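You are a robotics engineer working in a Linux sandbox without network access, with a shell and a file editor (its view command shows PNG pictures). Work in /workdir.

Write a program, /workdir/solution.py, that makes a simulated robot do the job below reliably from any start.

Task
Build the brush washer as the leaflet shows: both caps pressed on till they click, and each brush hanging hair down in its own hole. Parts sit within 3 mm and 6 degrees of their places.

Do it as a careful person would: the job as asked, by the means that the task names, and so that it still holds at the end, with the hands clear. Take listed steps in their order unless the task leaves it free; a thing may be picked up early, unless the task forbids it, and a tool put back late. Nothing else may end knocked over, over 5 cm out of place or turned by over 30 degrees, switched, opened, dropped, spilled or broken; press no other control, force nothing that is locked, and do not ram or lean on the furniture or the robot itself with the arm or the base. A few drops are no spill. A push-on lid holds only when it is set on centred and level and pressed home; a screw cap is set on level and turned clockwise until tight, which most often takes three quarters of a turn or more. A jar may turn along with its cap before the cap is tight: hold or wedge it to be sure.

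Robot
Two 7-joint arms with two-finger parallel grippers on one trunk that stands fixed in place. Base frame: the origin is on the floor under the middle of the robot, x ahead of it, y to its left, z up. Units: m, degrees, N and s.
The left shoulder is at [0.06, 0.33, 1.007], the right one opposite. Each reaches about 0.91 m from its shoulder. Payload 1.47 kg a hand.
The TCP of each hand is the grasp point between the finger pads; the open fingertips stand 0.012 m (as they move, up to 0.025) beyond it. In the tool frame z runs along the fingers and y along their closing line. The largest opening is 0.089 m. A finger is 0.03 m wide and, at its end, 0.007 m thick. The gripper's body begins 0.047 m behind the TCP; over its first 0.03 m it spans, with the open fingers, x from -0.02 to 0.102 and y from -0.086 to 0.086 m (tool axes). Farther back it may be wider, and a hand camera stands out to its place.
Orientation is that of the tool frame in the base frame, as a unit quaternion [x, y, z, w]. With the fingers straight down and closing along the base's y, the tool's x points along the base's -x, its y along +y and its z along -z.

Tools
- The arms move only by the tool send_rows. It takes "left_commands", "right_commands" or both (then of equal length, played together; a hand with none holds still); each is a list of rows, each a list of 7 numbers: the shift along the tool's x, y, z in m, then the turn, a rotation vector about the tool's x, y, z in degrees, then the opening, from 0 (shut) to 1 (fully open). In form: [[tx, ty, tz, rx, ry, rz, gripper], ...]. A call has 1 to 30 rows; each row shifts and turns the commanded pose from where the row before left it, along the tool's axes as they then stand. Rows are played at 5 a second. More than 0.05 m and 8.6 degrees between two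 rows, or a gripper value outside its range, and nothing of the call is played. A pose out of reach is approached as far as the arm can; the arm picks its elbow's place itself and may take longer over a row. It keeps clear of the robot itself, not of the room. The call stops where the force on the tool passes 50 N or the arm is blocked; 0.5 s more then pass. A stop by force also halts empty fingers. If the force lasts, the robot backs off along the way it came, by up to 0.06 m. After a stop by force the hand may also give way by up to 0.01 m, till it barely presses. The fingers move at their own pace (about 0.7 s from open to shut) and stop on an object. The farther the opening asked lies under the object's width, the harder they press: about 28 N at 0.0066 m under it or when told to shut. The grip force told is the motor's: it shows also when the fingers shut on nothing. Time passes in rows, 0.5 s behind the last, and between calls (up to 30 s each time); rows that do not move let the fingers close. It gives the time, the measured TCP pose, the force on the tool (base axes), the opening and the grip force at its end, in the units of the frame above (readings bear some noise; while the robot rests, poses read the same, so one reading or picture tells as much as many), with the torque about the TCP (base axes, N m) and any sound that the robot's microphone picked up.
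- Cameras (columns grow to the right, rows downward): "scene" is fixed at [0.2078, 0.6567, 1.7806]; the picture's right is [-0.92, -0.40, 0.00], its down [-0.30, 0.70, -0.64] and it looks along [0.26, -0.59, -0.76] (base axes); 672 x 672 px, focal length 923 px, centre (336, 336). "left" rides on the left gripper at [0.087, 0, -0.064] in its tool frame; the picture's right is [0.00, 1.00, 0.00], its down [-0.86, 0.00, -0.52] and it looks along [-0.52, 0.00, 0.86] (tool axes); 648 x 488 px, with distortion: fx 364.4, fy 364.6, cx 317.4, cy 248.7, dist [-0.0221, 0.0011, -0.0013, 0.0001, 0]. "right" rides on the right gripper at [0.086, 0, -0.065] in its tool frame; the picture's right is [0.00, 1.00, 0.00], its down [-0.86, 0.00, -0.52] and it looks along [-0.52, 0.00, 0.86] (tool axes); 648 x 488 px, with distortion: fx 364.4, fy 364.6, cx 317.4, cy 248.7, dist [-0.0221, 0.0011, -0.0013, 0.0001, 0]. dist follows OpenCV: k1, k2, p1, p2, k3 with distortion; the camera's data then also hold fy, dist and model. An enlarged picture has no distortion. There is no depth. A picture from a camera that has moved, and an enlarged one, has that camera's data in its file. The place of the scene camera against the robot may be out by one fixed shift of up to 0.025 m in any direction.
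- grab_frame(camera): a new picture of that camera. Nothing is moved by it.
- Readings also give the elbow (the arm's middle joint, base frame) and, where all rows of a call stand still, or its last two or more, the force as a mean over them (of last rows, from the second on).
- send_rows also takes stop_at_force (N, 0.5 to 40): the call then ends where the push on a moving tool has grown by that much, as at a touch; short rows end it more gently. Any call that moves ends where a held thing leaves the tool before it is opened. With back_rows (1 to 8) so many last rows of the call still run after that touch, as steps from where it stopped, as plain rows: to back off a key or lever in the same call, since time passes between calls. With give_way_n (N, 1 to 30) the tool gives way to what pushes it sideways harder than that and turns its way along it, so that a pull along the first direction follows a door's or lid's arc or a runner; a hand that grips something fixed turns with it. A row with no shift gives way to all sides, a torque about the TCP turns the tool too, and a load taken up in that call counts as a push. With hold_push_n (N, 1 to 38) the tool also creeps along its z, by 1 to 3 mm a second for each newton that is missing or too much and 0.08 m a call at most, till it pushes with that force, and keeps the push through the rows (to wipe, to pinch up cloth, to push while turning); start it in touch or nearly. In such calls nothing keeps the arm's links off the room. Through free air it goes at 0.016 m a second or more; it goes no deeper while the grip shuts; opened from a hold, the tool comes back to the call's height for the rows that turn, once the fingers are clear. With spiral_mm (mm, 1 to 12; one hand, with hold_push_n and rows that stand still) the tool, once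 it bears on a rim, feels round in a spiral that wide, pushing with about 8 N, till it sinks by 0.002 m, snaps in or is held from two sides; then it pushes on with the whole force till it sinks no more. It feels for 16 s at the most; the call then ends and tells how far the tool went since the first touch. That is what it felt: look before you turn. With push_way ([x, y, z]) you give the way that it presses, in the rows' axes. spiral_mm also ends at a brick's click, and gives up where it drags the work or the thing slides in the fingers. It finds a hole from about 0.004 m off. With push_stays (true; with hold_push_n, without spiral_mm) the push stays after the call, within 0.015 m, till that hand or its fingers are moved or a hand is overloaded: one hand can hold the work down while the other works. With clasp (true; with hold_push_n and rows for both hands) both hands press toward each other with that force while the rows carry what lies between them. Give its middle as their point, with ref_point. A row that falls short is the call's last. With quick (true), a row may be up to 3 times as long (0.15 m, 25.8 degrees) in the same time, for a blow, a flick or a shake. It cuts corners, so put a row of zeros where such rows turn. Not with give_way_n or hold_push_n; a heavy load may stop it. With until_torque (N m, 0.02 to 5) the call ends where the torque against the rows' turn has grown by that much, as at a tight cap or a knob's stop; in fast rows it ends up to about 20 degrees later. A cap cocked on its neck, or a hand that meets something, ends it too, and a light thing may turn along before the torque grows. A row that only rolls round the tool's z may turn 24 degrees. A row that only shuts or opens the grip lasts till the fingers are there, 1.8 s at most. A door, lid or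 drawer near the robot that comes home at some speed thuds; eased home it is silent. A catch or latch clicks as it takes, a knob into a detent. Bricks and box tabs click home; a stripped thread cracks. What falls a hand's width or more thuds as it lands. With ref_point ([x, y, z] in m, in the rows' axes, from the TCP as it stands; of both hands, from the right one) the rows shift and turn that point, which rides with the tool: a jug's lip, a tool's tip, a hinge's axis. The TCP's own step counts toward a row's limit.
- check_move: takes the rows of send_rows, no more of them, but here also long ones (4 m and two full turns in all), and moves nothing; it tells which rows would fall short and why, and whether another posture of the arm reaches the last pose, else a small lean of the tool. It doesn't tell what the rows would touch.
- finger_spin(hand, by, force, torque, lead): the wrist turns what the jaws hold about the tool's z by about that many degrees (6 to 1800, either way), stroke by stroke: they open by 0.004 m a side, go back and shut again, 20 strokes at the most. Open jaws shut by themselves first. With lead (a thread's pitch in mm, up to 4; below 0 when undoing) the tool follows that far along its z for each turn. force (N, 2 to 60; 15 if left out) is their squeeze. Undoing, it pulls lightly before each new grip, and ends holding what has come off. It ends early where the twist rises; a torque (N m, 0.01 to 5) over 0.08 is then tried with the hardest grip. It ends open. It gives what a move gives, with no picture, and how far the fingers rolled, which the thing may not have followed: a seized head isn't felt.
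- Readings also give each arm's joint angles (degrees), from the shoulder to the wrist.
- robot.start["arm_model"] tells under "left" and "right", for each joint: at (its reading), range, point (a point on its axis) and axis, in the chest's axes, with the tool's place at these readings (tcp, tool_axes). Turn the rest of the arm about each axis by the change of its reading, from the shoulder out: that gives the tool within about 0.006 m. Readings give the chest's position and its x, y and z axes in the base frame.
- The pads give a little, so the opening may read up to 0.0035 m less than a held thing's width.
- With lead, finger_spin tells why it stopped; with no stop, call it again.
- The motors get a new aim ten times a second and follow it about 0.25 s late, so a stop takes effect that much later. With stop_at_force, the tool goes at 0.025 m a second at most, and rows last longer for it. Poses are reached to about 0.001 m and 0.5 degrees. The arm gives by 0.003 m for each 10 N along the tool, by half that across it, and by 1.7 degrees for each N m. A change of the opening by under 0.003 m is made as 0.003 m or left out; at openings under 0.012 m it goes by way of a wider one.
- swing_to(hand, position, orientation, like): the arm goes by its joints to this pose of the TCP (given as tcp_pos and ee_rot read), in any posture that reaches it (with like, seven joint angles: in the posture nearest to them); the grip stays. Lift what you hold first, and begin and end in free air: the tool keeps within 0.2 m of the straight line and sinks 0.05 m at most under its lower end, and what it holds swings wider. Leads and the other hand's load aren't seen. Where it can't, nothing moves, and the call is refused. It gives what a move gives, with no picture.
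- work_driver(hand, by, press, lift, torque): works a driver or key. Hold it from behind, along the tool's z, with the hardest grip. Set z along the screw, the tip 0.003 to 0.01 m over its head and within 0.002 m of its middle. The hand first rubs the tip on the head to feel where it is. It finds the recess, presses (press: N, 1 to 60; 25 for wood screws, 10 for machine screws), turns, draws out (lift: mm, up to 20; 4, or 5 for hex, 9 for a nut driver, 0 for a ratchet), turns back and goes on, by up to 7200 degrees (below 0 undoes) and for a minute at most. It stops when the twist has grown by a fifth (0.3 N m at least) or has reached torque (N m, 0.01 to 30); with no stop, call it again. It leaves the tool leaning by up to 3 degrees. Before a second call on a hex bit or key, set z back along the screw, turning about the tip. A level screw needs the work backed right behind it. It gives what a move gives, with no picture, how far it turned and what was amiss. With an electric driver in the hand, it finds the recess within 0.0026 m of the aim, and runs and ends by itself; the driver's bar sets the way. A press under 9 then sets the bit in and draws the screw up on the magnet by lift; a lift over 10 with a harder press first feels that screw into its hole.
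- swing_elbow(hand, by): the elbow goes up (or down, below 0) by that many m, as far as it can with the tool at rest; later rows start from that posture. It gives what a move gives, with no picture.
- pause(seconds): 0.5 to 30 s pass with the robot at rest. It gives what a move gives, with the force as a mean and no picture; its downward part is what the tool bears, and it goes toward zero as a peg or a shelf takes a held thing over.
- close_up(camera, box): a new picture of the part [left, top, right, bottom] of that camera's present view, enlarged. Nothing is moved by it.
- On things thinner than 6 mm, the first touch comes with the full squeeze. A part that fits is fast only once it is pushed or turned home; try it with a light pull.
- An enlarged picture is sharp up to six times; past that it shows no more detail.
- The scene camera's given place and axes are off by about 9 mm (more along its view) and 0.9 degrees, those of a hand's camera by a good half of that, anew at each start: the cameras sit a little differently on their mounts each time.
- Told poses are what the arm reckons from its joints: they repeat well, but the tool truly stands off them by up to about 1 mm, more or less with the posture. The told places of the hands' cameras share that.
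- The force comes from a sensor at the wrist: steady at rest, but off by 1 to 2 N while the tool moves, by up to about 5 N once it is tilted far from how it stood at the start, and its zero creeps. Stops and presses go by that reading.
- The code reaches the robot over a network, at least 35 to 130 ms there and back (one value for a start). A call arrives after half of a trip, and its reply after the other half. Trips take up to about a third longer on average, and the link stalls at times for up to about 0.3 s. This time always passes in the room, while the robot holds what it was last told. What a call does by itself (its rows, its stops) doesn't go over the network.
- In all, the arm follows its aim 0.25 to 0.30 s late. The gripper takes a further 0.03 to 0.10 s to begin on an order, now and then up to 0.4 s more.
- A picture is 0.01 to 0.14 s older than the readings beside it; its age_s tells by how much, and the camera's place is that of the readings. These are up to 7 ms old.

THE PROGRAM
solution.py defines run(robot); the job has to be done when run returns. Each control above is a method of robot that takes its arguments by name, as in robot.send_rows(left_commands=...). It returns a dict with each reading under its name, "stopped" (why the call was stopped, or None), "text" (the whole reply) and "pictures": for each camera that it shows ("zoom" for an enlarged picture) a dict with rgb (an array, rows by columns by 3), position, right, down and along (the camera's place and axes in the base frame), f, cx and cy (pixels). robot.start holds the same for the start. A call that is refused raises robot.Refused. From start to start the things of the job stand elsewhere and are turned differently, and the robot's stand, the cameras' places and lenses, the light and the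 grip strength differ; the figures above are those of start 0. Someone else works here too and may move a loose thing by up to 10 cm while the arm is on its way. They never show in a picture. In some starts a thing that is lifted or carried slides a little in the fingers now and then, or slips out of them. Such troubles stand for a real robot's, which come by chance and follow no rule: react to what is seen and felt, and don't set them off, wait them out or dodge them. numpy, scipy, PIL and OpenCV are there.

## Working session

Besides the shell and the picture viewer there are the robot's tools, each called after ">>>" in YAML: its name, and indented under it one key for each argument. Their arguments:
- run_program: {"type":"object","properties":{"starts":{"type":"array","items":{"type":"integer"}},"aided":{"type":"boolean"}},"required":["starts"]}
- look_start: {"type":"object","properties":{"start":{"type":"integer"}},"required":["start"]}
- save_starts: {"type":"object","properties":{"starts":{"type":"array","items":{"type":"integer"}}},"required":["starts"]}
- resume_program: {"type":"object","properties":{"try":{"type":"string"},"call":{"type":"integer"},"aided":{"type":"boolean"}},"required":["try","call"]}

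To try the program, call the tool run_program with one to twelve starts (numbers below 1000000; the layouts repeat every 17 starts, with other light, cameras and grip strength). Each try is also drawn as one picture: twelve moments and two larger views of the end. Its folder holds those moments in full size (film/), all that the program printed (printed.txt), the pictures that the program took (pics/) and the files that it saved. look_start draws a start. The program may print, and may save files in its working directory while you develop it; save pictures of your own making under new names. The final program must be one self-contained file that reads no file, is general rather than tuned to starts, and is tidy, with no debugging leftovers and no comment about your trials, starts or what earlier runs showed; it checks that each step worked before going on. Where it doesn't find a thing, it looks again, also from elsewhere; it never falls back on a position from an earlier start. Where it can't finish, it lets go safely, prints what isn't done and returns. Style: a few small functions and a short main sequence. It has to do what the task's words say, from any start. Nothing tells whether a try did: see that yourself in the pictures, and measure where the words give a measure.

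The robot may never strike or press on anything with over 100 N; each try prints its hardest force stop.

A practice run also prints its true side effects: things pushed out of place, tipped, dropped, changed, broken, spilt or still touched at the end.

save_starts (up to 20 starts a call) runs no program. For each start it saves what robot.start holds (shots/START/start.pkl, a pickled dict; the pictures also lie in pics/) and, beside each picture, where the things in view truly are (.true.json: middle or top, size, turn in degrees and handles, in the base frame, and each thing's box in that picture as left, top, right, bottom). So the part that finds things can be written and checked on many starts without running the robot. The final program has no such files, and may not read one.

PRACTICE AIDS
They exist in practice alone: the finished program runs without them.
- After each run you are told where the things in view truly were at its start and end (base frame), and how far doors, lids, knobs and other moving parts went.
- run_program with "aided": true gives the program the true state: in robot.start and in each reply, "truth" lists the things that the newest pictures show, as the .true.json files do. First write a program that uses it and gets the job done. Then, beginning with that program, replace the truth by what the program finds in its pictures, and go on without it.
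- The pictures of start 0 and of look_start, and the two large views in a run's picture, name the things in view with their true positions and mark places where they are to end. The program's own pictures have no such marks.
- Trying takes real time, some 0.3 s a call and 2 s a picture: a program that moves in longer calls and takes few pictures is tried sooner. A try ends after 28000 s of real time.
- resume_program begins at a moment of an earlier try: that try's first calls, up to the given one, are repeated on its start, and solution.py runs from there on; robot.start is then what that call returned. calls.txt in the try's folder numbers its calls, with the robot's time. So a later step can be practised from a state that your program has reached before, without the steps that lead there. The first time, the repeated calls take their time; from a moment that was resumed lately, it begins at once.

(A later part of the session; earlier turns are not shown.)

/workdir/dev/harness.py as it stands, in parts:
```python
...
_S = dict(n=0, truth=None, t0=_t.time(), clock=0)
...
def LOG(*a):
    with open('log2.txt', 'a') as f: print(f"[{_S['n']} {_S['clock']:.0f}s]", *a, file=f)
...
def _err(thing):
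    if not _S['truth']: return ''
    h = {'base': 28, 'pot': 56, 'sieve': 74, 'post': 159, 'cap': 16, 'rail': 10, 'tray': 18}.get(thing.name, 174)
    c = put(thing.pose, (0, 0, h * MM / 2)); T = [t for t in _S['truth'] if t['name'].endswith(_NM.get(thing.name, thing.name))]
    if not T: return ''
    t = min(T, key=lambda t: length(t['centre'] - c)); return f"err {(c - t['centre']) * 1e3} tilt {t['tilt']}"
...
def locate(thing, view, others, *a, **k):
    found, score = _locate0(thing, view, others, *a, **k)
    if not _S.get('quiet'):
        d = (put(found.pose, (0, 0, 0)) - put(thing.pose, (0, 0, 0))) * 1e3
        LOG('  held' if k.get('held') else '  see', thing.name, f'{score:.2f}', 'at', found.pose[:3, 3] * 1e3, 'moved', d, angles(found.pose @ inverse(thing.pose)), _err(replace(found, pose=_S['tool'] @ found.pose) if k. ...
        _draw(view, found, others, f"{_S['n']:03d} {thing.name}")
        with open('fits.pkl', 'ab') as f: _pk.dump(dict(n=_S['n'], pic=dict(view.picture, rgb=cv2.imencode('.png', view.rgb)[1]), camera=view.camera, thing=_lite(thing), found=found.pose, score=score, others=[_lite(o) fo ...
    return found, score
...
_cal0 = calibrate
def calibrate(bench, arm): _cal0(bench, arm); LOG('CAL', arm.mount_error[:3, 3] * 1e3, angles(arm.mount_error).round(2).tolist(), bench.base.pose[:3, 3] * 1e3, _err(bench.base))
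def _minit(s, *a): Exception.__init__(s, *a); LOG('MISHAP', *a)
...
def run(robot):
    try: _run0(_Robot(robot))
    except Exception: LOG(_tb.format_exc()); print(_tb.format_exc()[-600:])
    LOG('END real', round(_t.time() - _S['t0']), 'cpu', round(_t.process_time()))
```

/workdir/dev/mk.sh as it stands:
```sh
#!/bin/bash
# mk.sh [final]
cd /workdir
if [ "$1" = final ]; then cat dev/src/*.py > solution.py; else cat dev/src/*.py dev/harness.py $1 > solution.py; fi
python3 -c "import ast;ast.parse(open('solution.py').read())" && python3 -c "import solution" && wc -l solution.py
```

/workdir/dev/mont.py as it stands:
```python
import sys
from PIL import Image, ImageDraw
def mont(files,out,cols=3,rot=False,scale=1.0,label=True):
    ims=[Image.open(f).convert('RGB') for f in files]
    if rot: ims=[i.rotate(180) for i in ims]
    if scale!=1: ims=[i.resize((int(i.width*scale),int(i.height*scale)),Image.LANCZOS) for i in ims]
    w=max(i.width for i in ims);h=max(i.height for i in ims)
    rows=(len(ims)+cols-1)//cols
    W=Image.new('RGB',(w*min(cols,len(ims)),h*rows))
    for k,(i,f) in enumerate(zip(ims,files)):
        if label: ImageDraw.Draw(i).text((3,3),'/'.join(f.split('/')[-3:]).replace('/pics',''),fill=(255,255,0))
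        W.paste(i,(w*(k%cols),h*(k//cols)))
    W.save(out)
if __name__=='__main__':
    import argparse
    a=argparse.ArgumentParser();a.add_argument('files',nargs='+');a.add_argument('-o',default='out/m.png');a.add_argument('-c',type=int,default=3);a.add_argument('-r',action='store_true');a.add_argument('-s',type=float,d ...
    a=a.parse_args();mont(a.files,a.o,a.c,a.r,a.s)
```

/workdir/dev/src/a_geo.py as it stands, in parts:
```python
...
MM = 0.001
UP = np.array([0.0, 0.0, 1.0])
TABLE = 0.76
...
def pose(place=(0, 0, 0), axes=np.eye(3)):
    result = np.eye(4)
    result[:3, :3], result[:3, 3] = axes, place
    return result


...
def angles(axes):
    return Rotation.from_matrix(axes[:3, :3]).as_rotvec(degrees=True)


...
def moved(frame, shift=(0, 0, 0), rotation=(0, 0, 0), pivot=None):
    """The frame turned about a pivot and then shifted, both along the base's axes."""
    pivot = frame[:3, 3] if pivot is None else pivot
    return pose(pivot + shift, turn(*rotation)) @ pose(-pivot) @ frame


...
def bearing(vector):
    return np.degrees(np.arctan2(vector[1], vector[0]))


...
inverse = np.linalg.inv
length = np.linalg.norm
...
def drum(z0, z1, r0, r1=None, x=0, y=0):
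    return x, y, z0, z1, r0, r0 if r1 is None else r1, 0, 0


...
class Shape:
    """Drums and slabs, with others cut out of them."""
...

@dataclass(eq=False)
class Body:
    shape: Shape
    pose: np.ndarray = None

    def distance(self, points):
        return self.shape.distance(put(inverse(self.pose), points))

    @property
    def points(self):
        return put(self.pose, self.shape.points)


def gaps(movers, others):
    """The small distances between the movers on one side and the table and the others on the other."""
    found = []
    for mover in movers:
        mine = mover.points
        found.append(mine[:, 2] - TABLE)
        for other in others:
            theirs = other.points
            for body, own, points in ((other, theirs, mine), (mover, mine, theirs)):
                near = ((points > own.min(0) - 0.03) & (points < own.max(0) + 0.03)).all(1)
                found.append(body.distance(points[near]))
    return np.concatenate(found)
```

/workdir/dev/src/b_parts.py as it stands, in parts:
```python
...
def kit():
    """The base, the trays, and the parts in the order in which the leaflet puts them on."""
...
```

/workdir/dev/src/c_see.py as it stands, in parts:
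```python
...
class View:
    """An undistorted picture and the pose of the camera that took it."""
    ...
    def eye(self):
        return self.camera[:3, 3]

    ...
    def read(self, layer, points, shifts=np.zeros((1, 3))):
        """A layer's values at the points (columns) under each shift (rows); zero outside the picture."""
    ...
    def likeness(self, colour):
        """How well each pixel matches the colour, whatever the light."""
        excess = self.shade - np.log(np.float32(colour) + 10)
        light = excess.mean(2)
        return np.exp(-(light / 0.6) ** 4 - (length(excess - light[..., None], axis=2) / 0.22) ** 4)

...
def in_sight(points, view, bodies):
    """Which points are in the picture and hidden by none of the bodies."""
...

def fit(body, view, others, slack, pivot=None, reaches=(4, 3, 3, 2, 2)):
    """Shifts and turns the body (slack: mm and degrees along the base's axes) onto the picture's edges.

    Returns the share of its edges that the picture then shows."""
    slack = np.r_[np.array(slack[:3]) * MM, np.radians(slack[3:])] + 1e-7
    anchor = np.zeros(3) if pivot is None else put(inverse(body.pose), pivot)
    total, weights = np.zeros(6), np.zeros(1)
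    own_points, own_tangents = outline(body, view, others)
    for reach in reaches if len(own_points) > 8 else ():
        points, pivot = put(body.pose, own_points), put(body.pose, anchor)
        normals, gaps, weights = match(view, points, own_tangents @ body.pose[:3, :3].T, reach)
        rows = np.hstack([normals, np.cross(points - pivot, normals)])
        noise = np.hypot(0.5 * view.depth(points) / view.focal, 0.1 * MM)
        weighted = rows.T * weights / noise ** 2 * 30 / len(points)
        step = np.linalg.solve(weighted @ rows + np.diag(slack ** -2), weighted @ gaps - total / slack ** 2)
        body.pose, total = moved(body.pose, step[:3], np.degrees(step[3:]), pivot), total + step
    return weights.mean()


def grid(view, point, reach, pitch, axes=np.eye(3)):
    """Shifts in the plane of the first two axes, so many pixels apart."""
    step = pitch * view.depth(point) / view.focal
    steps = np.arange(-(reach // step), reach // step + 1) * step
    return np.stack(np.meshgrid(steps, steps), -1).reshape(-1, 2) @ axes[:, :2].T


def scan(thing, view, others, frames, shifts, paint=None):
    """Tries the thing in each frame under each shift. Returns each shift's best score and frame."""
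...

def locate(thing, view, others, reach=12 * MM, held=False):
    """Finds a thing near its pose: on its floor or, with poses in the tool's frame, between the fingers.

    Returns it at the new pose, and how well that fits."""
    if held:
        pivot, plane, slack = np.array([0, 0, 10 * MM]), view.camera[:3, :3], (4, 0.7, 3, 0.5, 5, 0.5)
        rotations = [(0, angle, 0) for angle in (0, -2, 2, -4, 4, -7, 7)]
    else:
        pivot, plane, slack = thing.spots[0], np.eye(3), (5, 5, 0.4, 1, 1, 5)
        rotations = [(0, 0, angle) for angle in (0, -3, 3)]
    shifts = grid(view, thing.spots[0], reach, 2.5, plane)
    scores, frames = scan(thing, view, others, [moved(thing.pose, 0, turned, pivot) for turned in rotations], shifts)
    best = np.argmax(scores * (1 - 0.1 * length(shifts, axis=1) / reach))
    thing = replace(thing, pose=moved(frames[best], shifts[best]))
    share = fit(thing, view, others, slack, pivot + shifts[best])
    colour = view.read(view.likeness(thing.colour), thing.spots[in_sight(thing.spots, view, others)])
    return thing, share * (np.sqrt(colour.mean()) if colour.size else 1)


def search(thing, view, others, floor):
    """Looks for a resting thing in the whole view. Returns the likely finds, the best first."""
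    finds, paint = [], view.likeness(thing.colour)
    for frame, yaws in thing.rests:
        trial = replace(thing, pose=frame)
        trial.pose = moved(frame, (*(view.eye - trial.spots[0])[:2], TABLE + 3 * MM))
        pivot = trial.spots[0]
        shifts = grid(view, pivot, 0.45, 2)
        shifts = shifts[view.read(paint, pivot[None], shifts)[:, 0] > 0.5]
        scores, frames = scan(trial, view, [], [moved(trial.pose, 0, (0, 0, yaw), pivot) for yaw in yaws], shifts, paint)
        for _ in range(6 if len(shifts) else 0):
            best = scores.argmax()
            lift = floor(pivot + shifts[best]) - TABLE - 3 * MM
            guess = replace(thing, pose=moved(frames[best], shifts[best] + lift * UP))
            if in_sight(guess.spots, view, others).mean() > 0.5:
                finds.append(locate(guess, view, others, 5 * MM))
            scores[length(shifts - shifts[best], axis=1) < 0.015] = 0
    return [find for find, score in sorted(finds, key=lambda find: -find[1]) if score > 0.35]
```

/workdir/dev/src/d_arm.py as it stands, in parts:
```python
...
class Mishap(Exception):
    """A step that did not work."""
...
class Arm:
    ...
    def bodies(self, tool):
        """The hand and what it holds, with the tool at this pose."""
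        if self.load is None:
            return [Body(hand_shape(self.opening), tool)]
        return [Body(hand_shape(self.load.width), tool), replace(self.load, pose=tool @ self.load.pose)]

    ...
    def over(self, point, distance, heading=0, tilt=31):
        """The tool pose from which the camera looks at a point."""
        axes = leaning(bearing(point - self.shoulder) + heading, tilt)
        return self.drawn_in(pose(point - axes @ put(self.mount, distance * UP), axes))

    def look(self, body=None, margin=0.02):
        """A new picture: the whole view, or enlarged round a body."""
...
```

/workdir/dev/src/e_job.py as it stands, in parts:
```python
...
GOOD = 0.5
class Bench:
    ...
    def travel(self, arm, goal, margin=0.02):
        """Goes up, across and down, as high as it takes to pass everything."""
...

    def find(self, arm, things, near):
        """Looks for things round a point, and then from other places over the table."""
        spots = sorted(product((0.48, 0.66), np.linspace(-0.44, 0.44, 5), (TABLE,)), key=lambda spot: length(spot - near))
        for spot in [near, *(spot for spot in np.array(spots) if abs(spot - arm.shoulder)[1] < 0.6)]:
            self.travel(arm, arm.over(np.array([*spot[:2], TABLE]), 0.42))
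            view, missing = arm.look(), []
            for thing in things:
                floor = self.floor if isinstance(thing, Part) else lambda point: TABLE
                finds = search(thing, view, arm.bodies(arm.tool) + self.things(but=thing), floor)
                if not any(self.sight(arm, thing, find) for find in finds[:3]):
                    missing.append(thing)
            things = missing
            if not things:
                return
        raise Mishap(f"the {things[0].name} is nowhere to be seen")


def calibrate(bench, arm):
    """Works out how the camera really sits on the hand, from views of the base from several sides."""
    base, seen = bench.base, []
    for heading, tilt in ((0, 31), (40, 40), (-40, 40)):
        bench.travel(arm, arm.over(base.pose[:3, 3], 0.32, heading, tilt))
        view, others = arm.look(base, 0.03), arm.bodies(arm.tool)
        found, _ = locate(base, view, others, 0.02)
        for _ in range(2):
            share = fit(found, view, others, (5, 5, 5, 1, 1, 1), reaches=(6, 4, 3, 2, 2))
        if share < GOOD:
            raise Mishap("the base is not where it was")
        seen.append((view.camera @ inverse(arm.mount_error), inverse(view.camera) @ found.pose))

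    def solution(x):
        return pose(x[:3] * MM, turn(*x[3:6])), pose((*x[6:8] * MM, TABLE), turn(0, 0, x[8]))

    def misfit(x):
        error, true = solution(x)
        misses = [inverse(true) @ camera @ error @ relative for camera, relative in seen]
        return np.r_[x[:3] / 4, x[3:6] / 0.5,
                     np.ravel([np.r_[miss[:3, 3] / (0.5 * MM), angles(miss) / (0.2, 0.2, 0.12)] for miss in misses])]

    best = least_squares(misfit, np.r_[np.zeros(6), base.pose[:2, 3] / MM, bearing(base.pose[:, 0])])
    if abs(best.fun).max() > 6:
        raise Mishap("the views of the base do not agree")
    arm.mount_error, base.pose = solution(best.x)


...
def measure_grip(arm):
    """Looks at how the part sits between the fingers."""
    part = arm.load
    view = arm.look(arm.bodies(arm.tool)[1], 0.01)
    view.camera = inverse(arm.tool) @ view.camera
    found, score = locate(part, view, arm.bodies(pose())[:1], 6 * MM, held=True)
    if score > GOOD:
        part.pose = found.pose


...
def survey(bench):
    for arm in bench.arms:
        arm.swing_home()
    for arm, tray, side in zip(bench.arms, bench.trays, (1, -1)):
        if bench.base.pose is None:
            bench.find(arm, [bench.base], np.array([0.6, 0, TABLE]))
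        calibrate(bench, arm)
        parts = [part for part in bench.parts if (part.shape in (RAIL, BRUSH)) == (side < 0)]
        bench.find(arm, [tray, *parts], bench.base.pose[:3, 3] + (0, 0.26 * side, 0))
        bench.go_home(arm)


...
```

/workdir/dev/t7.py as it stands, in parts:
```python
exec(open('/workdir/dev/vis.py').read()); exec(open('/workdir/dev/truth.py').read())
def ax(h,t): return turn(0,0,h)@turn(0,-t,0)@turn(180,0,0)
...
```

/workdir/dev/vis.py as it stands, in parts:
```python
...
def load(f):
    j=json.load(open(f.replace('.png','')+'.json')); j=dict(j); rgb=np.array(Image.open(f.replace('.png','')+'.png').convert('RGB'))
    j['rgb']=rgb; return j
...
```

View /workdir/out/a.png

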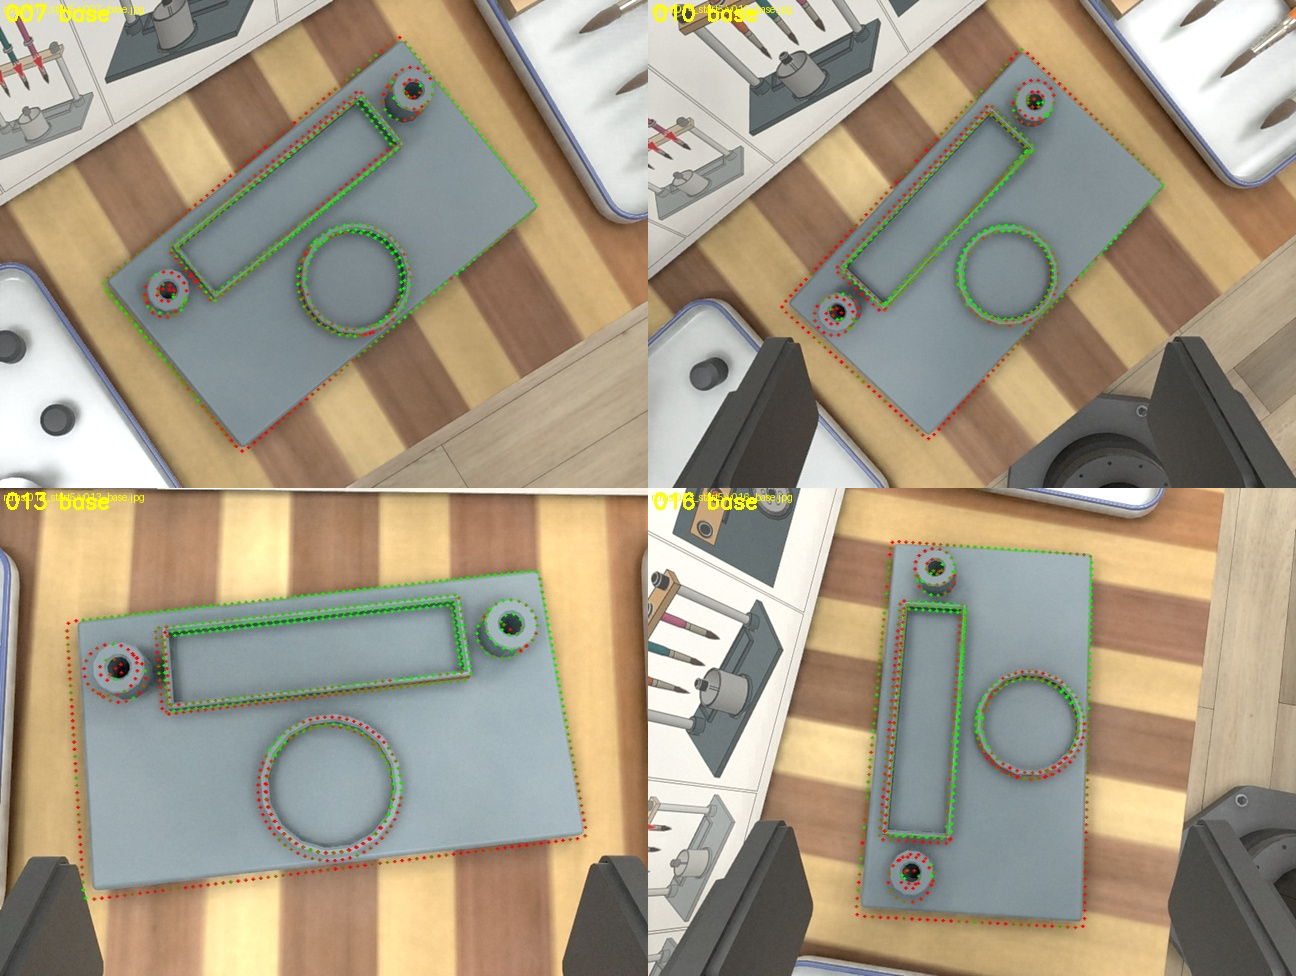

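```bash
cd /workdir; python3 - <<'E'
s=open('dev/src/c_see.py').read()
a=s.index('def locate('); b=s.index('def search(')
s=s[:a]+'''@dataclass
class Play:
    """How a thing may differ from its guessed pose: what is tried, and the slack of the fit."""
    slack: tuple
    turns: tuple
    lifts: tuple = (0,)


YAWS = [(0, 0, angle) for angle in (0, -3, 3)]
RESTING = Play((5, 5, 0.4, 1, 1, 5), YAWS)
FREE = Play((8, 8, 8, 1.5, 1.5, 3), YAWS, (0, -4, 4, -8, 8))
HELD = Play((4, 0.7, 3, 0.5, 5, 0.5), [(0, angle, 0) for angle in (0, -2, 2, -4, 4, -7, 7)])


def locate(thing, view, others, play=RESTING, reach=12 * MM):
    """Finds a thing near its pose. Returns it at the new pose, and how well that fits."""
    pivot, plane = (10 * MM * UP, view.camera[:3, :3]) if play is HELD else (thing.spots[0], np.eye(3))
    frames = [moved(thing.pose, lift * MM * UP, turned, pivot) for lift, turned in product(play.lifts, play.turns)]
    shifts = grid(view, thing.spots[0], reach, 2.5, plane)
    scores, frames = scan(thing, view, others, frames, shifts)
    best = np.argmax(scores * (1 - 0.1 * length(shifts, axis=1) / reach))
    thing = replace(thing, pose=moved(frames[best], shifts[best]))
    share = fit(thing, view, others, play.slack, pivot + shifts[best])
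    colour = view.read(view.likeness(thing.colour), thing.spots[in_sight(thing.spots, view, others)])
    return thing, share * (np.sqrt(colour.mean()) if colour.size else 1)


'''+s[b:]
s=s.replace("locate(guess, view, others, 5 * MM)","locate(guess, view, others, reach=5 * MM)")
s=s.replace("reaches=(4, 3, 3, 2, 2))","reaches=(5, 4, 3, 3, 2, 2))")
open('dev/src/c_see.py','w').write(s)
s=open('dev/src/e_job.py').read()
s=s.replace("6 * MM, held=True)","HELD, 6 * MM)")
a=s.index('    def find(self'); b=s.index('    def solution(x)')
s=s[:a]+'''    def find(self, arm, things, near, confirm=sight):
        """Looks for things round a point, and then from other places over the table."""
        spots = sorted(product((0.48, 0.66), np.linspace(-0.44, 0.44, 5), (TABLE,)), key=lambda spot: length(spot - near))
        for spot in [near, *(spot for spot in np.array(spots) if abs(spot - arm.shoulder)[1] < 0.6)]:
            self.travel(arm, arm.over(np.array([*spot[:2], TABLE]), 0.42))
            view, hand, missing = arm.look(), arm.bodies(arm.tool), []
            for thing in things:
                floor = self.floor if isinstance(thing, Part) else lambda point: TABLE
                finds = search(thing, view, hand + self.things(but=thing), floor)
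                if not any(confirm(self, arm, thing, find) for find in finds[:3]):
                    missing.append(thing)
            things = missing
            if not things:
                return
        raise Mishap(f"the {things[0].name} is nowhere to be seen")


def calibrate(bench, arm, base, guess):
    """Works out how the camera sits on the hand, from views of the base. Returns whether they agree."""
    seen = []
    for heading, tilt in ((0, 31), (40, 40), (-40, 40)):
        bench.travel(arm, arm.over(guess.pose[:3, 3], 0.32, heading, tilt))
        view = arm.look(guess, 0.03)
        found, score = locate(guess, view, arm.bodies(arm.tool), FREE, 0.02)
        if score < GOOD:
            return False
        fit(found, view, arm.bodies(arm.tool), FREE.slack)
        seen.append((view.camera @ inverse(arm.mount_error), inverse(view.camera) @ found.pose))

'''+s[b:]
s=s.replace('''    best = least_squares(misfit, np.r_[np.zeros(6), base.pose[:2, 3] / MM, bearing(base.pose[:, 0])])
    if abs(best.fun).max() > 6:
        raise Mishap("the views of the base do not agree")
    arm.mount_error, base.pose = solution(best.x)
''','''    best = least_squares(misfit, np.r_[np.zeros(6), guess.pose[:2, 3] / MM, bearing(guess.pose[:, 0])])
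    if abs(best.fun).max() > 6:
        return False
    arm.mount_error, base.pose = solution(best.x)
    return True
''')
s=s.replace('''        if bench.base.pose is None:
            bench.find(arm, [bench.base], np.array([0.6, 0, TABLE]))
        calibrate(bench, arm)
''','''        if bench.base.pose is None or not calibrate(bench, arm, bench.base, bench.base):
            bench.find(arm, [bench.base], np.array([0.6, 0, TABLE]), calibrate)
''')
open('dev/src/e_job.py','w').write(s)
s=open('dev/harness.py').read()
s=s.replace("k.get('held')","(a and a[0] is HELD)").replace("a=a, k=k)","play='HELD' if a and a[0] is HELD else 'FREE' if a and a[0] is FREE else 'RESTING')")
s=s.replace("def calibrate(bench, arm): _cal0(bench, arm); LOG('CAL', arm.mount_error[:3, 3] * 1e3, angles(arm.mount_error).round(2).tolist(), bench.base.pose[:3, 3] * 1e3, _err(bench.base))",
"""def calibrate(bench, arm, *a):
    ok = _cal0(bench, arm, *a)
    LOG('CAL', *((arm.mount_error[:3, 3] * 1e3, angles(arm.mount_error).round(2).tolist(), bench.base.pose[:3, 3] * 1e3, _err(bench.base), 'res', round(abs(_S['ls'].fun).max(), 1)) if ok else ['failed', _S['ls'].fun if 'ls' in _S else ''])); return ok
_ls0 = least_squares
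def least_squares(*a): _S['ls'] = _ls0(*a); return _S['ls']""")
s=s.replace("print(_tb.format_exc()[-600:])","print(_tb.format_exc()[-150:])")
open('dev/harness.py','w').write(s)
E
dev/mk.sh
```

```text
922 solution.py
```

>>> run_program:
  starts: [5]
  aided: true

```text
start 5: the program ran to its end; ended at 178 s after 146 calls; force stops 0; side effects: none; picture: runs/015_start5/film.png
truly, at the start (base frame, m): washer base middle [0.64, -0.137, 0.774], turned -83.0 degrees; rinsing pot middle [0.592, 0.205, 0.792], turned -87.0 degrees; pot sieve middle [0.596, 0.115, 0.801], turned -87.0 degrees; washer post middle [0.682, 0.214, 0.845], turned -87.0 degrees; washer post middle [0.685, 0.154, 0.845], turned -87.0 degrees; brush rail middle [0.711, -0.422, 0.769], turned -91.0 degrees; orange brush middle [0.621, -0.423, 0.778], turned -1.0 degrees; teal brush middle [0.665, -0.423, 0.778], turned -1.0 degrees; pink brush middle [0.577, -0.422, 0.778], turned -1.0 degrees; post cap middle [0.688, 0.064, 0.772], turned -87.0 degrees; post cap middle [0.634, 0.062, 0.772], turned -87.0 degrees
truly, at the end (base frame, m): washer base middle [0.64, -0.137, 0.774], turned -83.0 degrees; rinsing pot middle [0.61, -0.14, 0.8], turned -118.0 degrees; pot sieve middle [0.596, 0.115, 0.801], turned -87.0 degrees; washer post middle [0.682, 0.214, 0.845], turned -87.0 degrees; washer post middle [0.685, 0.154, 0.845], turned -87.0 degrees; brush rail middle [0.711, -0.422, 0.769], turned -91.0 degrees; orange brush middle [0.621, -0.423, 0.778], turned -1.0 degrees; teal brush middle [0.665, -0.423, 0.778], turned -1.0 degrees; pink brush middle [0.577, -0.422, 0.778], turned -1.0 degrees; post cap middle [0.688, 0.064, 0.772], turned -87.0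 degrees; post cap middle [0.634, 0.062, 0.772], turned -87.0 degrees; washer part tray middle [0.63, 0.142, 0.77], turned -87.0 degrees; hanging part tray middle [0.646, -0.421, 0.768], turned -91.0 degrees; washer leaflet middle [0.865, -0.105, 0.893], turned -90.0 degrees
truly, parts that move: brush drawer slides from 0 (shut) to 300 (open) mm: 0 at the start, 0 to 0 on the way, 0 at the end
^^^^^^^^^^^^^
  File "solution.py", line 737, in pick
    raise Mishap(f"the {part.name} had been moved")
<run_path>.Mishap: the sieve had been moved
```

```bash
cd /workdir; cut -c1-200 runs/015_start5/log2.txt | grep -v "     s[ew]" | head -150
```

```text
[5 14s]   search base 0.8s [ 639.7 -138.6  759.8] [ 640.9 -146.4  759.8]
[8 18s]   see base 0.76 at [ 639.3 -139.9  752.8] moved [-0.4 -1.2 -7. ] [-1.1 -0.1 -0.3] err [-0.7 -2.8 -7.2] tilt 0
[11 22s]   see base 0.78 at [ 642.5 -140.4  753.4] moved [ 2.9 -1.7 -6.3] [-1.  -0.4 -0.4] err [ 2.5 -3.3 -6.6] tilt 0
[14 27s]   see base 0.80 at [ 637.9 -139.2  752.9] moved [-1.7 -0.6 -6.8] [-1.   0.  -0.3] err [-2.  -2.2 -7.1] tilt 0
[14 27s] CAL [-1.6 -0.6 -7. ] [-0.2, -0.3, -0.03] [ 640.9 -137.   760. ] err [ 0.9 -0.   0. ] tilt 0 res 1.8
[17 31s]   search tray 0.8s [633.3 142.  760.2] [631.4 131.  759.9]
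[19 33s]   see tray 0.55 at [632.8 141.9 760.3] moved [-0.4 -0.1  0.1] [-0.2 -0.1 -0.1] err [ 2.9 -0.1 -0.7] tilt 0
[19 33s]   search pot 0.5s [591.9 205.5 763.9] [596.3 115.1 763.9]
[21 35s]   see pot 0.69 at [591.6 204.8 764. ] moved [-0.3 -0.7  0.1] [-0.8  0.2 -3.2] err [-0.4 -0.2  0. ] tilt 0
[21 35s]   search sieve 0.4s [596.6 115.1 764. ]
[23 37s]   see sieve 0.84 at [596.1 114.7 764.6] moved [-0.5 -0.4  0.6] [-0.2  0.1 -0.2] err [ 0.2 -0.3  0.6] tilt 0
[23 37s]   search post 0.4s [682.5 216.1 766. ] [688.5 157.1 766. ] [607.4 128.7 766.2] [615.3 112.9 766. ] [767.8  -5.3 762.1]
[25 39s]   see post 0.79 at [681.6 214.5 766. ] moved [-0.9 -1.5  0.1] [-0.6  0.3 -2.9] err [0.1 0.5 0.5] tilt 0
[25 39s]   search post 0.4s [688.5 157.1 766. ] [607.4 128.7 766.2] [615.3 112.9 766. ] [767.8  -5.3 762.1]
[27 41s]   see post 0.52 at [686.9 155.5 766. ] moved [-1.7 -1.6  0. ] [-0.4  0.5 -3.5] err [1.1 0.9 0.5] tilt 0
[27 41s]   search cap 0.1s [634.4  61.2 763.9] [689.6  64.2 763.9] [885.7   6.2 760. ]
[29 42s]   see cap 0.90 at [633.8  61.2 763.7] moved [-0.5 -0.  -0.2] [ 1.5 -0.1  1.7] err [-0.2 -0.7 -0.3] tilt 0
[29 42s]   search cap 0.1s [689.6  64.2 763.9] [885.7   6.2 760. ]
[31 44s]   see cap 0.92 at [689.   64.  763.7] moved [-0.6 -0.2 -0.2] [ 1.4  1.1 -0.4] err [ 0.9  0.1 -0.3] tilt 0
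[35 52s]   see base 0.51 at [ 641.7 -139.3  751.2] moved [ 0.8 -2.3 -8.8] [ 0.7  1.9 -0. ] err [ 2.2 -2.4 -8.8] tilt 0
[38 55s]   see base 0.59 at [ 645.  -138.3  749.9] moved [  4.1  -1.3 -10.1] [-0.  -0.  -0.2] err [  5.   -1.3 -10.1] tilt 0
[41 60s]   see base 0.51 at [ 642.9 -141.8  747.3] moved [  2.   -4.8 -12.7] [ 1.3 -1.4 -0.2] err [  2.5  -5.1 -12.7] tilt 0
[41 60s] CAL failed [-1.5  0.1 -3.   0.2  1.2  1.7 -3.2 -1.   6.7 -7.2  3.7  0.9  0.5  1.   0.4  3.7  3.2  1.2  2.6 -0.  -7.3 -0.2 -3.3 -2.1]
[44 64s]   search base 1.0s [ 639.6 -134.1  759.9]
[47 69s]   see base 0.54 at [ 642.5 -139.9  748.9] moved [  2.9  -5.8 -11. ] [0.2 0.7 0. ] err [  2.7  -3.3 -11.1] tilt 0
[50 72s]   see base 0.76 at [ 646.1 -135.7  744.4] moved [  6.5  -1.6 -15.5] [-1.4 -0.2 -0.4] err [  6.1   1.3 -15.6] tilt 0
[53 77s]   see base 0.58 at [ 640.5 -141.3  750.5] moved [ 0.9 -7.3 -9.4] [-0.2  0.2  0.1] err [ 0.6 -4.6 -9.5] tilt 0
[53 77s] CAL [ -3.9   1.9 -15.8] [0.06, -0.11, 0.11] [ 640.4 -136.8  760. ] err [0.4 0.2 0. ] tilt 0 res 3.9
[56 82s]   search tray 1.0s [ 646.8 -421.9  760.2] [ 646.6 -412.3  760. ] [ 599.9 -420.1  760. ] [ 862.5 -202.6  760. ]
[58 84s]   see tray 0.37 at [ 646.7 -423.3  760.1] moved [-0.1 -1.5 -0. ] [1.1 0.  0. ] err [ 0.7 -2.6  1.1] tilt 0
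[60 85s]   see tray 0.40 at [ 646.1 -420.8  759.7] moved [-0.5 -8.5 -0.3] [-0.3 -0.3 -0.4] err [0.  0.5 0.7] tilt 0
[62 87s]   see tray 0.33 at [ 600.6 -420.5  759.8] moved [ 0.7 -0.4 -0.2] [ 0.1  0.6 -0.5] err [-45.3   0.5   0.8] tilt 0
[62 87s]   search rail 1.0s [ 713.4 -422.8  760.3] [ 713.1 -409.2  759.8] [ 712.3 -471.5  759.8] [ 713.6 -374.6  760. ]
[64 90s]   see rail 0.84 at [ 712.2 -423.4  761.2] moved [-1.2 -0.5  0.9] [-1.2  0.8 -0.2] err [ 1.1 -1.2 -2.8] tilt 0
[64 90s]   search orange brush 0.5s [ 622.7 -335.8  772.9] [ 618.2 -560.5  775.5] [ 618.6 -571.7  772.9] [ 619.2 -598.2  771.8] [ 625.7 -308.2  773.9]
[66 91s]   see orange brush 0.23 at [ 622.8 -336.3  772.9] moved [ 0.1 -0.5  0. ] [-0.1  0.  -0.1] err [-0.1 -0.3 -3.9] tilt 90
[68 93s]   see orange brush 0.09 at [ 617.9 -561.7  776.2] moved [-0.3 -1.2  0.6] [-0.3  0.  -0. ] err [ -1.2 -51.7  -3.6] tilt 90
[70 94s]   see orange brush 0.10 at [ 617.8 -561.6  773.9] moved [-0.8 10.1  0.9] [-0.6  0.  -0.3] err [ -1.3 -51.6  -4.1] tilt 90
[70 94s]   search teal brush 0.4s [ 667.5 -336.8  773. ] [ 662.7 -561.5  775.6] [ 669.  -311.6  773.5] [ 659.6 -594.8  773. ]
[72 96s]   see teal brush 0.34 at [ 667.2 -337.3  774.4] moved [-0.3 -0.5  1.4] [ 0.6 -0.  -0. ] err [ 0.3 -1.3 -3.6] tilt 90
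[74 97s]   see teal brush 0.21 at [ 662.2 -562.6  774.6] moved [-0.5 -1.1 -1.1] [ 0.5 -0.  -0.1] err [ -0.8 -52.6  -3.9] tilt 90
[76 99s]   see teal brush 0.14 at [ 669.1 -313.9  773.4] moved [ 0.2 -2.3 -0.1] [-0.1  0.  -0.1] err [ 1.3 22.2 -4.1] tilt 90
[76 99s]   search pink brush 0.5s [ 578.3 -334.7  773.5] [ 572.8 -558.7  771. ] [ 579.4 -301.6  773.9] [ 578.7 -377.   773.4]
[78 101s]   see pink brush 0.59 at [ 578.3 -335.2  773.9] moved [ 0.  -0.6  0.4] [ 0. -0. -0.] err [-0.6 -0.2 -3.7] tilt 90
[81 104s]   search tray 1.1s [ 647.8 -423.2  760. ] [ 646.5 -413.6  760. ] [ 600.7 -419.8  760. ]
[83 106s]   see tray 0.39 at [ 649.2 -421.6  759.8] moved [ 1.4  1.7 -0.2] [-0.7 -0.1  2.6] err [ 3.2 -0.6  0.8] tilt 0
[85 108s]   see tray 0.53 at [ 645.9 -421.9  759.2] moved [-0.6 -8.3 -0.8] [0.1 0.1 0.3] err [-0.1 -1.   0.2] tilt 0
[85 108s]   search orange brush 0.5s [ 623.  -335.8  776.9] [ 618.5 -560.   775.7]
[87 110s]   see orange brush 0.03 at [ 623.2 -336.   776.5] moved [ 0.1 -0.2 -0.4] [-0.2  0.  -0.1] err [ 0.2 -0.  -0.4] tilt 90
[89 111s]   see orange brush 0.02 at [ 618.1 -560.8  776.8] moved [-0.4 -0.8  1.2] [-0.7  0.  -0.1] err [ -0.8 -50.8  -0.3] tilt 90
[89 111s]   search teal brush 0.4s [ 667.3 -336.7  777.3] [ 662.7 -561.3  777.9] [ 668.3 -309.7  777.8] [ 921.9 -794.9  773.3] [ 662.  -595.9  773.5]
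[91 113s]   see teal brush 0.19 at [ 667.2 -337.   777.5] moved [-0.1 -0.2  0.2] [ 0.1 -0.  -0.1] err [ 0.3 -0.9 -0.1] tilt 90
[93 114s]   see teal brush 0.10 at [ 662.3 -561.8  778.3] moved [-0.4 -0.6  0.5] [-0.3  0.  -0. ] err [ -0.9 -51.9  -0. ] tilt 90
[95 116s]   see teal brush 0.09 at [ 669.2 -310.   778.8] moved [ 1.  -0.3  1. ] [ 0.6 -0.  -0.5] err [ 1.4 26.1  0.1] tilt 90
[98 119s]   search orange brush 0.5s [ 623.  -336.5  776.9] [ 618.4 -561.2  778.5]
[100 121s]   see orange brush 0.64 at [ 623.2 -336.7  776.7] moved [ 0.3 -0.2 -0.3] [-0.1 -0.  -0.3] err [ 0.  -0.7 -0.4] tilt 90
[100 121s]   search teal brush 0.5s [ 667.1 -337.5  777.3] [ 662.5 -562.2  778.2] [ 662.6 -571.8  778.7] [ 667.3 -310.1  778. ]
[102 123s]   see teal brush 0.63 at [ 667.  -337.6  777.4] moved [-0.1 -0.1  0.1] [ 0.1  0.  -0.1] err [-0.1 -1.6 -0.2] tilt 90
[104 125s]     check every row is in reach
[104 125s] PLAN pot left grip [0] head -6 roll -0.00 ext 0.356 crowd 0.0; head -38 roll 0.00 ext 0.532 crowd 0.0; 0.7s
[107 130s]   see pot 0.70 at [592.5 204.7 764.4] moved [ 0.9 -0.1  0.3] [-0.  -0.  -2.9] err [ 0.5 -0.3  0.4] tilt 0
[110 133s]   see pot 0.54 at [592.5 205.  764.3] moved [ 0.   0.2 -0.1] [-0. -0.  3.] err [ 0.5 -0.   0.3] tilt 0
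[120 145s]   see base 0.67 at [ 640.8 -136.9  760. ] moved [ 0.5 -0.1 -0. ] [-0.1 -0.3  0.3] err [ 0.7  0.1 -0. ] tilt 0
[122 147s]   held pot 0.45 at [-21.9   0.5  37.8] moved [ 0.5  0.5 -0.4] [0.1 0.  0. ] err [ 0.8 -1.   0.4] tilt 0
[133 158s]   see pot 0.69 at [ 610.7 -140.7  772.3] moved [-0.3  0.1  0.4] [ 0.2  0.3 -0. ] err [ 0.7 -0.7  0.3] tilt 0
[135 164s]     check every row is in reach
[135 164s] PLAN sieve left grip [0] head -27 roll 0.00 ext 0.380 crowd 0.0; head -22 roll 0.00 ext 0.532 crowd 1.8; 0.7s
[138 169s]   see sieve 0.85 at [596.6 115.1 765.3] moved [0.5 0.4 0.7] [ 0.1  0.  -0. ] err [0.6 0.1 1.3] tilt 0
[141 172s]   see sieve 0.01 at [596.6 114.9 765.5] moved [ 0.  -0.2  0.2] [ 0.  0. -0.] err [ 0.7 -0.1  1.5] tilt 0
[144 176s]   search sieve 0.5s [596.5 115.1 764. ] [350.6  63.5 760. ]
[146 178s]   see sieve 0.81 at [596.3 114.6 764.7] moved [-0.2 -0.5  0.7] [-0.1 -0.1 -0. ] err [ 0.3 -0.4  0.7] tilt 0
[146 178s] MISHAP the sieve had been moved
[146 178s] Traceback (most recent call last):
  File "solution.py", line 920, in run
    try: _run0(_Robot(robot))
         ~~~~~^^^^^^^^^^^^^^^
  File "solution.py", line 850, in run
    assemble(bench, part)
    ~~~~~~~~^^^^^^^^^^^^^
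  File "solution.py", line 822, in assemble
    pick(bench, arm, part, grip, take)
    ~~~~^^^^^^^^^^^^^^^^^^^^^^^^^^^^^^
  File "solution.py", line 737, in pick
    raise Mishap(f"the {part.name} had been moved")
<run_path>.Mishap: the sieve had been moved

[146 178s] END real 205 cpu 25
```

```bash
cd /workdir; cd runs/015_start5; python3 ../../dev/mont.py v087* v091* v100* v141* v138* v122* v110* v120* v085* -c 3 -s 1 -o ../../out/a.png; cd ../..; cat >> dev/vis.py <<'E'
def fits(run):
    import glob
    f=open(glob.glob(f'/workdir/runs/{run}*/fits.pkl')[0],'rb'); out=[]
    base,trays,parts=kit(); K={t.name:t for t in (base,*trays,*parts)}
    def body(d):
        s=Shape([drum(0,1,1)]); s.blocks=d['blocks']; s.solids=d['solids']
        return replace(K[d['name']],pose=d['pose']) if d['name'] in K else Body(s,d['pose'])
    while True:
        try: d=pickle.load(f)
        except EOFError: return out
        d['pic']['rgb']=cv2.imdecode(d['pic']['rgb'],1); d['thing']=body(d['thing']); d['others']=[body(o) for o in d['others']]; out.append(d)
def fview(d):
    v=View(d['pic'],d['camera']); v.rgb=d['pic']['rgb']; return v
E
cat > dev/t8.py <<'E'
exec(open('/workdir/dev/vis.py').read())
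for d in fits('015'):
    if d['n'] in (87,91,100,141,138,122,110,120,85,23):
        v=fview(d); t=replace(d['thing'],pose=d['found']); print(d['n'],t.name,np.median(v.rgb.reshape(-1,3),0),(np.exp(v.read(v.shade,t.spots))[0]-10).round().astype(int).tolist()[:5])
E
python3 dev/t8.py
```

```text
23 sieve [153. 156. 154.] [[58, 60, 60]]
85 tray [102.  89.  69.] [[75, 75, 71], [140, 110, 74], [136, 137, 130], [121, 123, 116], [140, 110, 75]]
87 orange brush [100.  94.  88.] [[140, 62, 19], [142, 63, 18], [142, 63, 20], [144, 65, 22]]
91 teal brush [124. 114.  95.] [[25, 87, 86], [24, 88, 88], [26, 88, 87], [29, 93, 93]]
100 orange brush [104.  95.  87.] [[147, 74, 42], [146, 67, 28], [156, 80, 47], [157, 73, 33]]
110 pot [81. 79. 64.] [[54, 55, 53], [56, 56, 54], [66, 66, 65], [138, 139, 137], [107, 108, 108]]
120 base [64. 70. 66.] [[35, 42, 44], [-9, -9, -9], [62, 70, 73], [75, 84, 86], [-9, -9, -9]]
122 pot [65. 65. 63.] [[81, 83, 81], [49, 49, 47], [73, 74, 73], [231, 233, 236], [125, 127, 126]]
138 sieve [118. 120. 118.] [[32, 34, 34]]
141 sieve [112. 114. 112.] [[10, 10, 10]]
```

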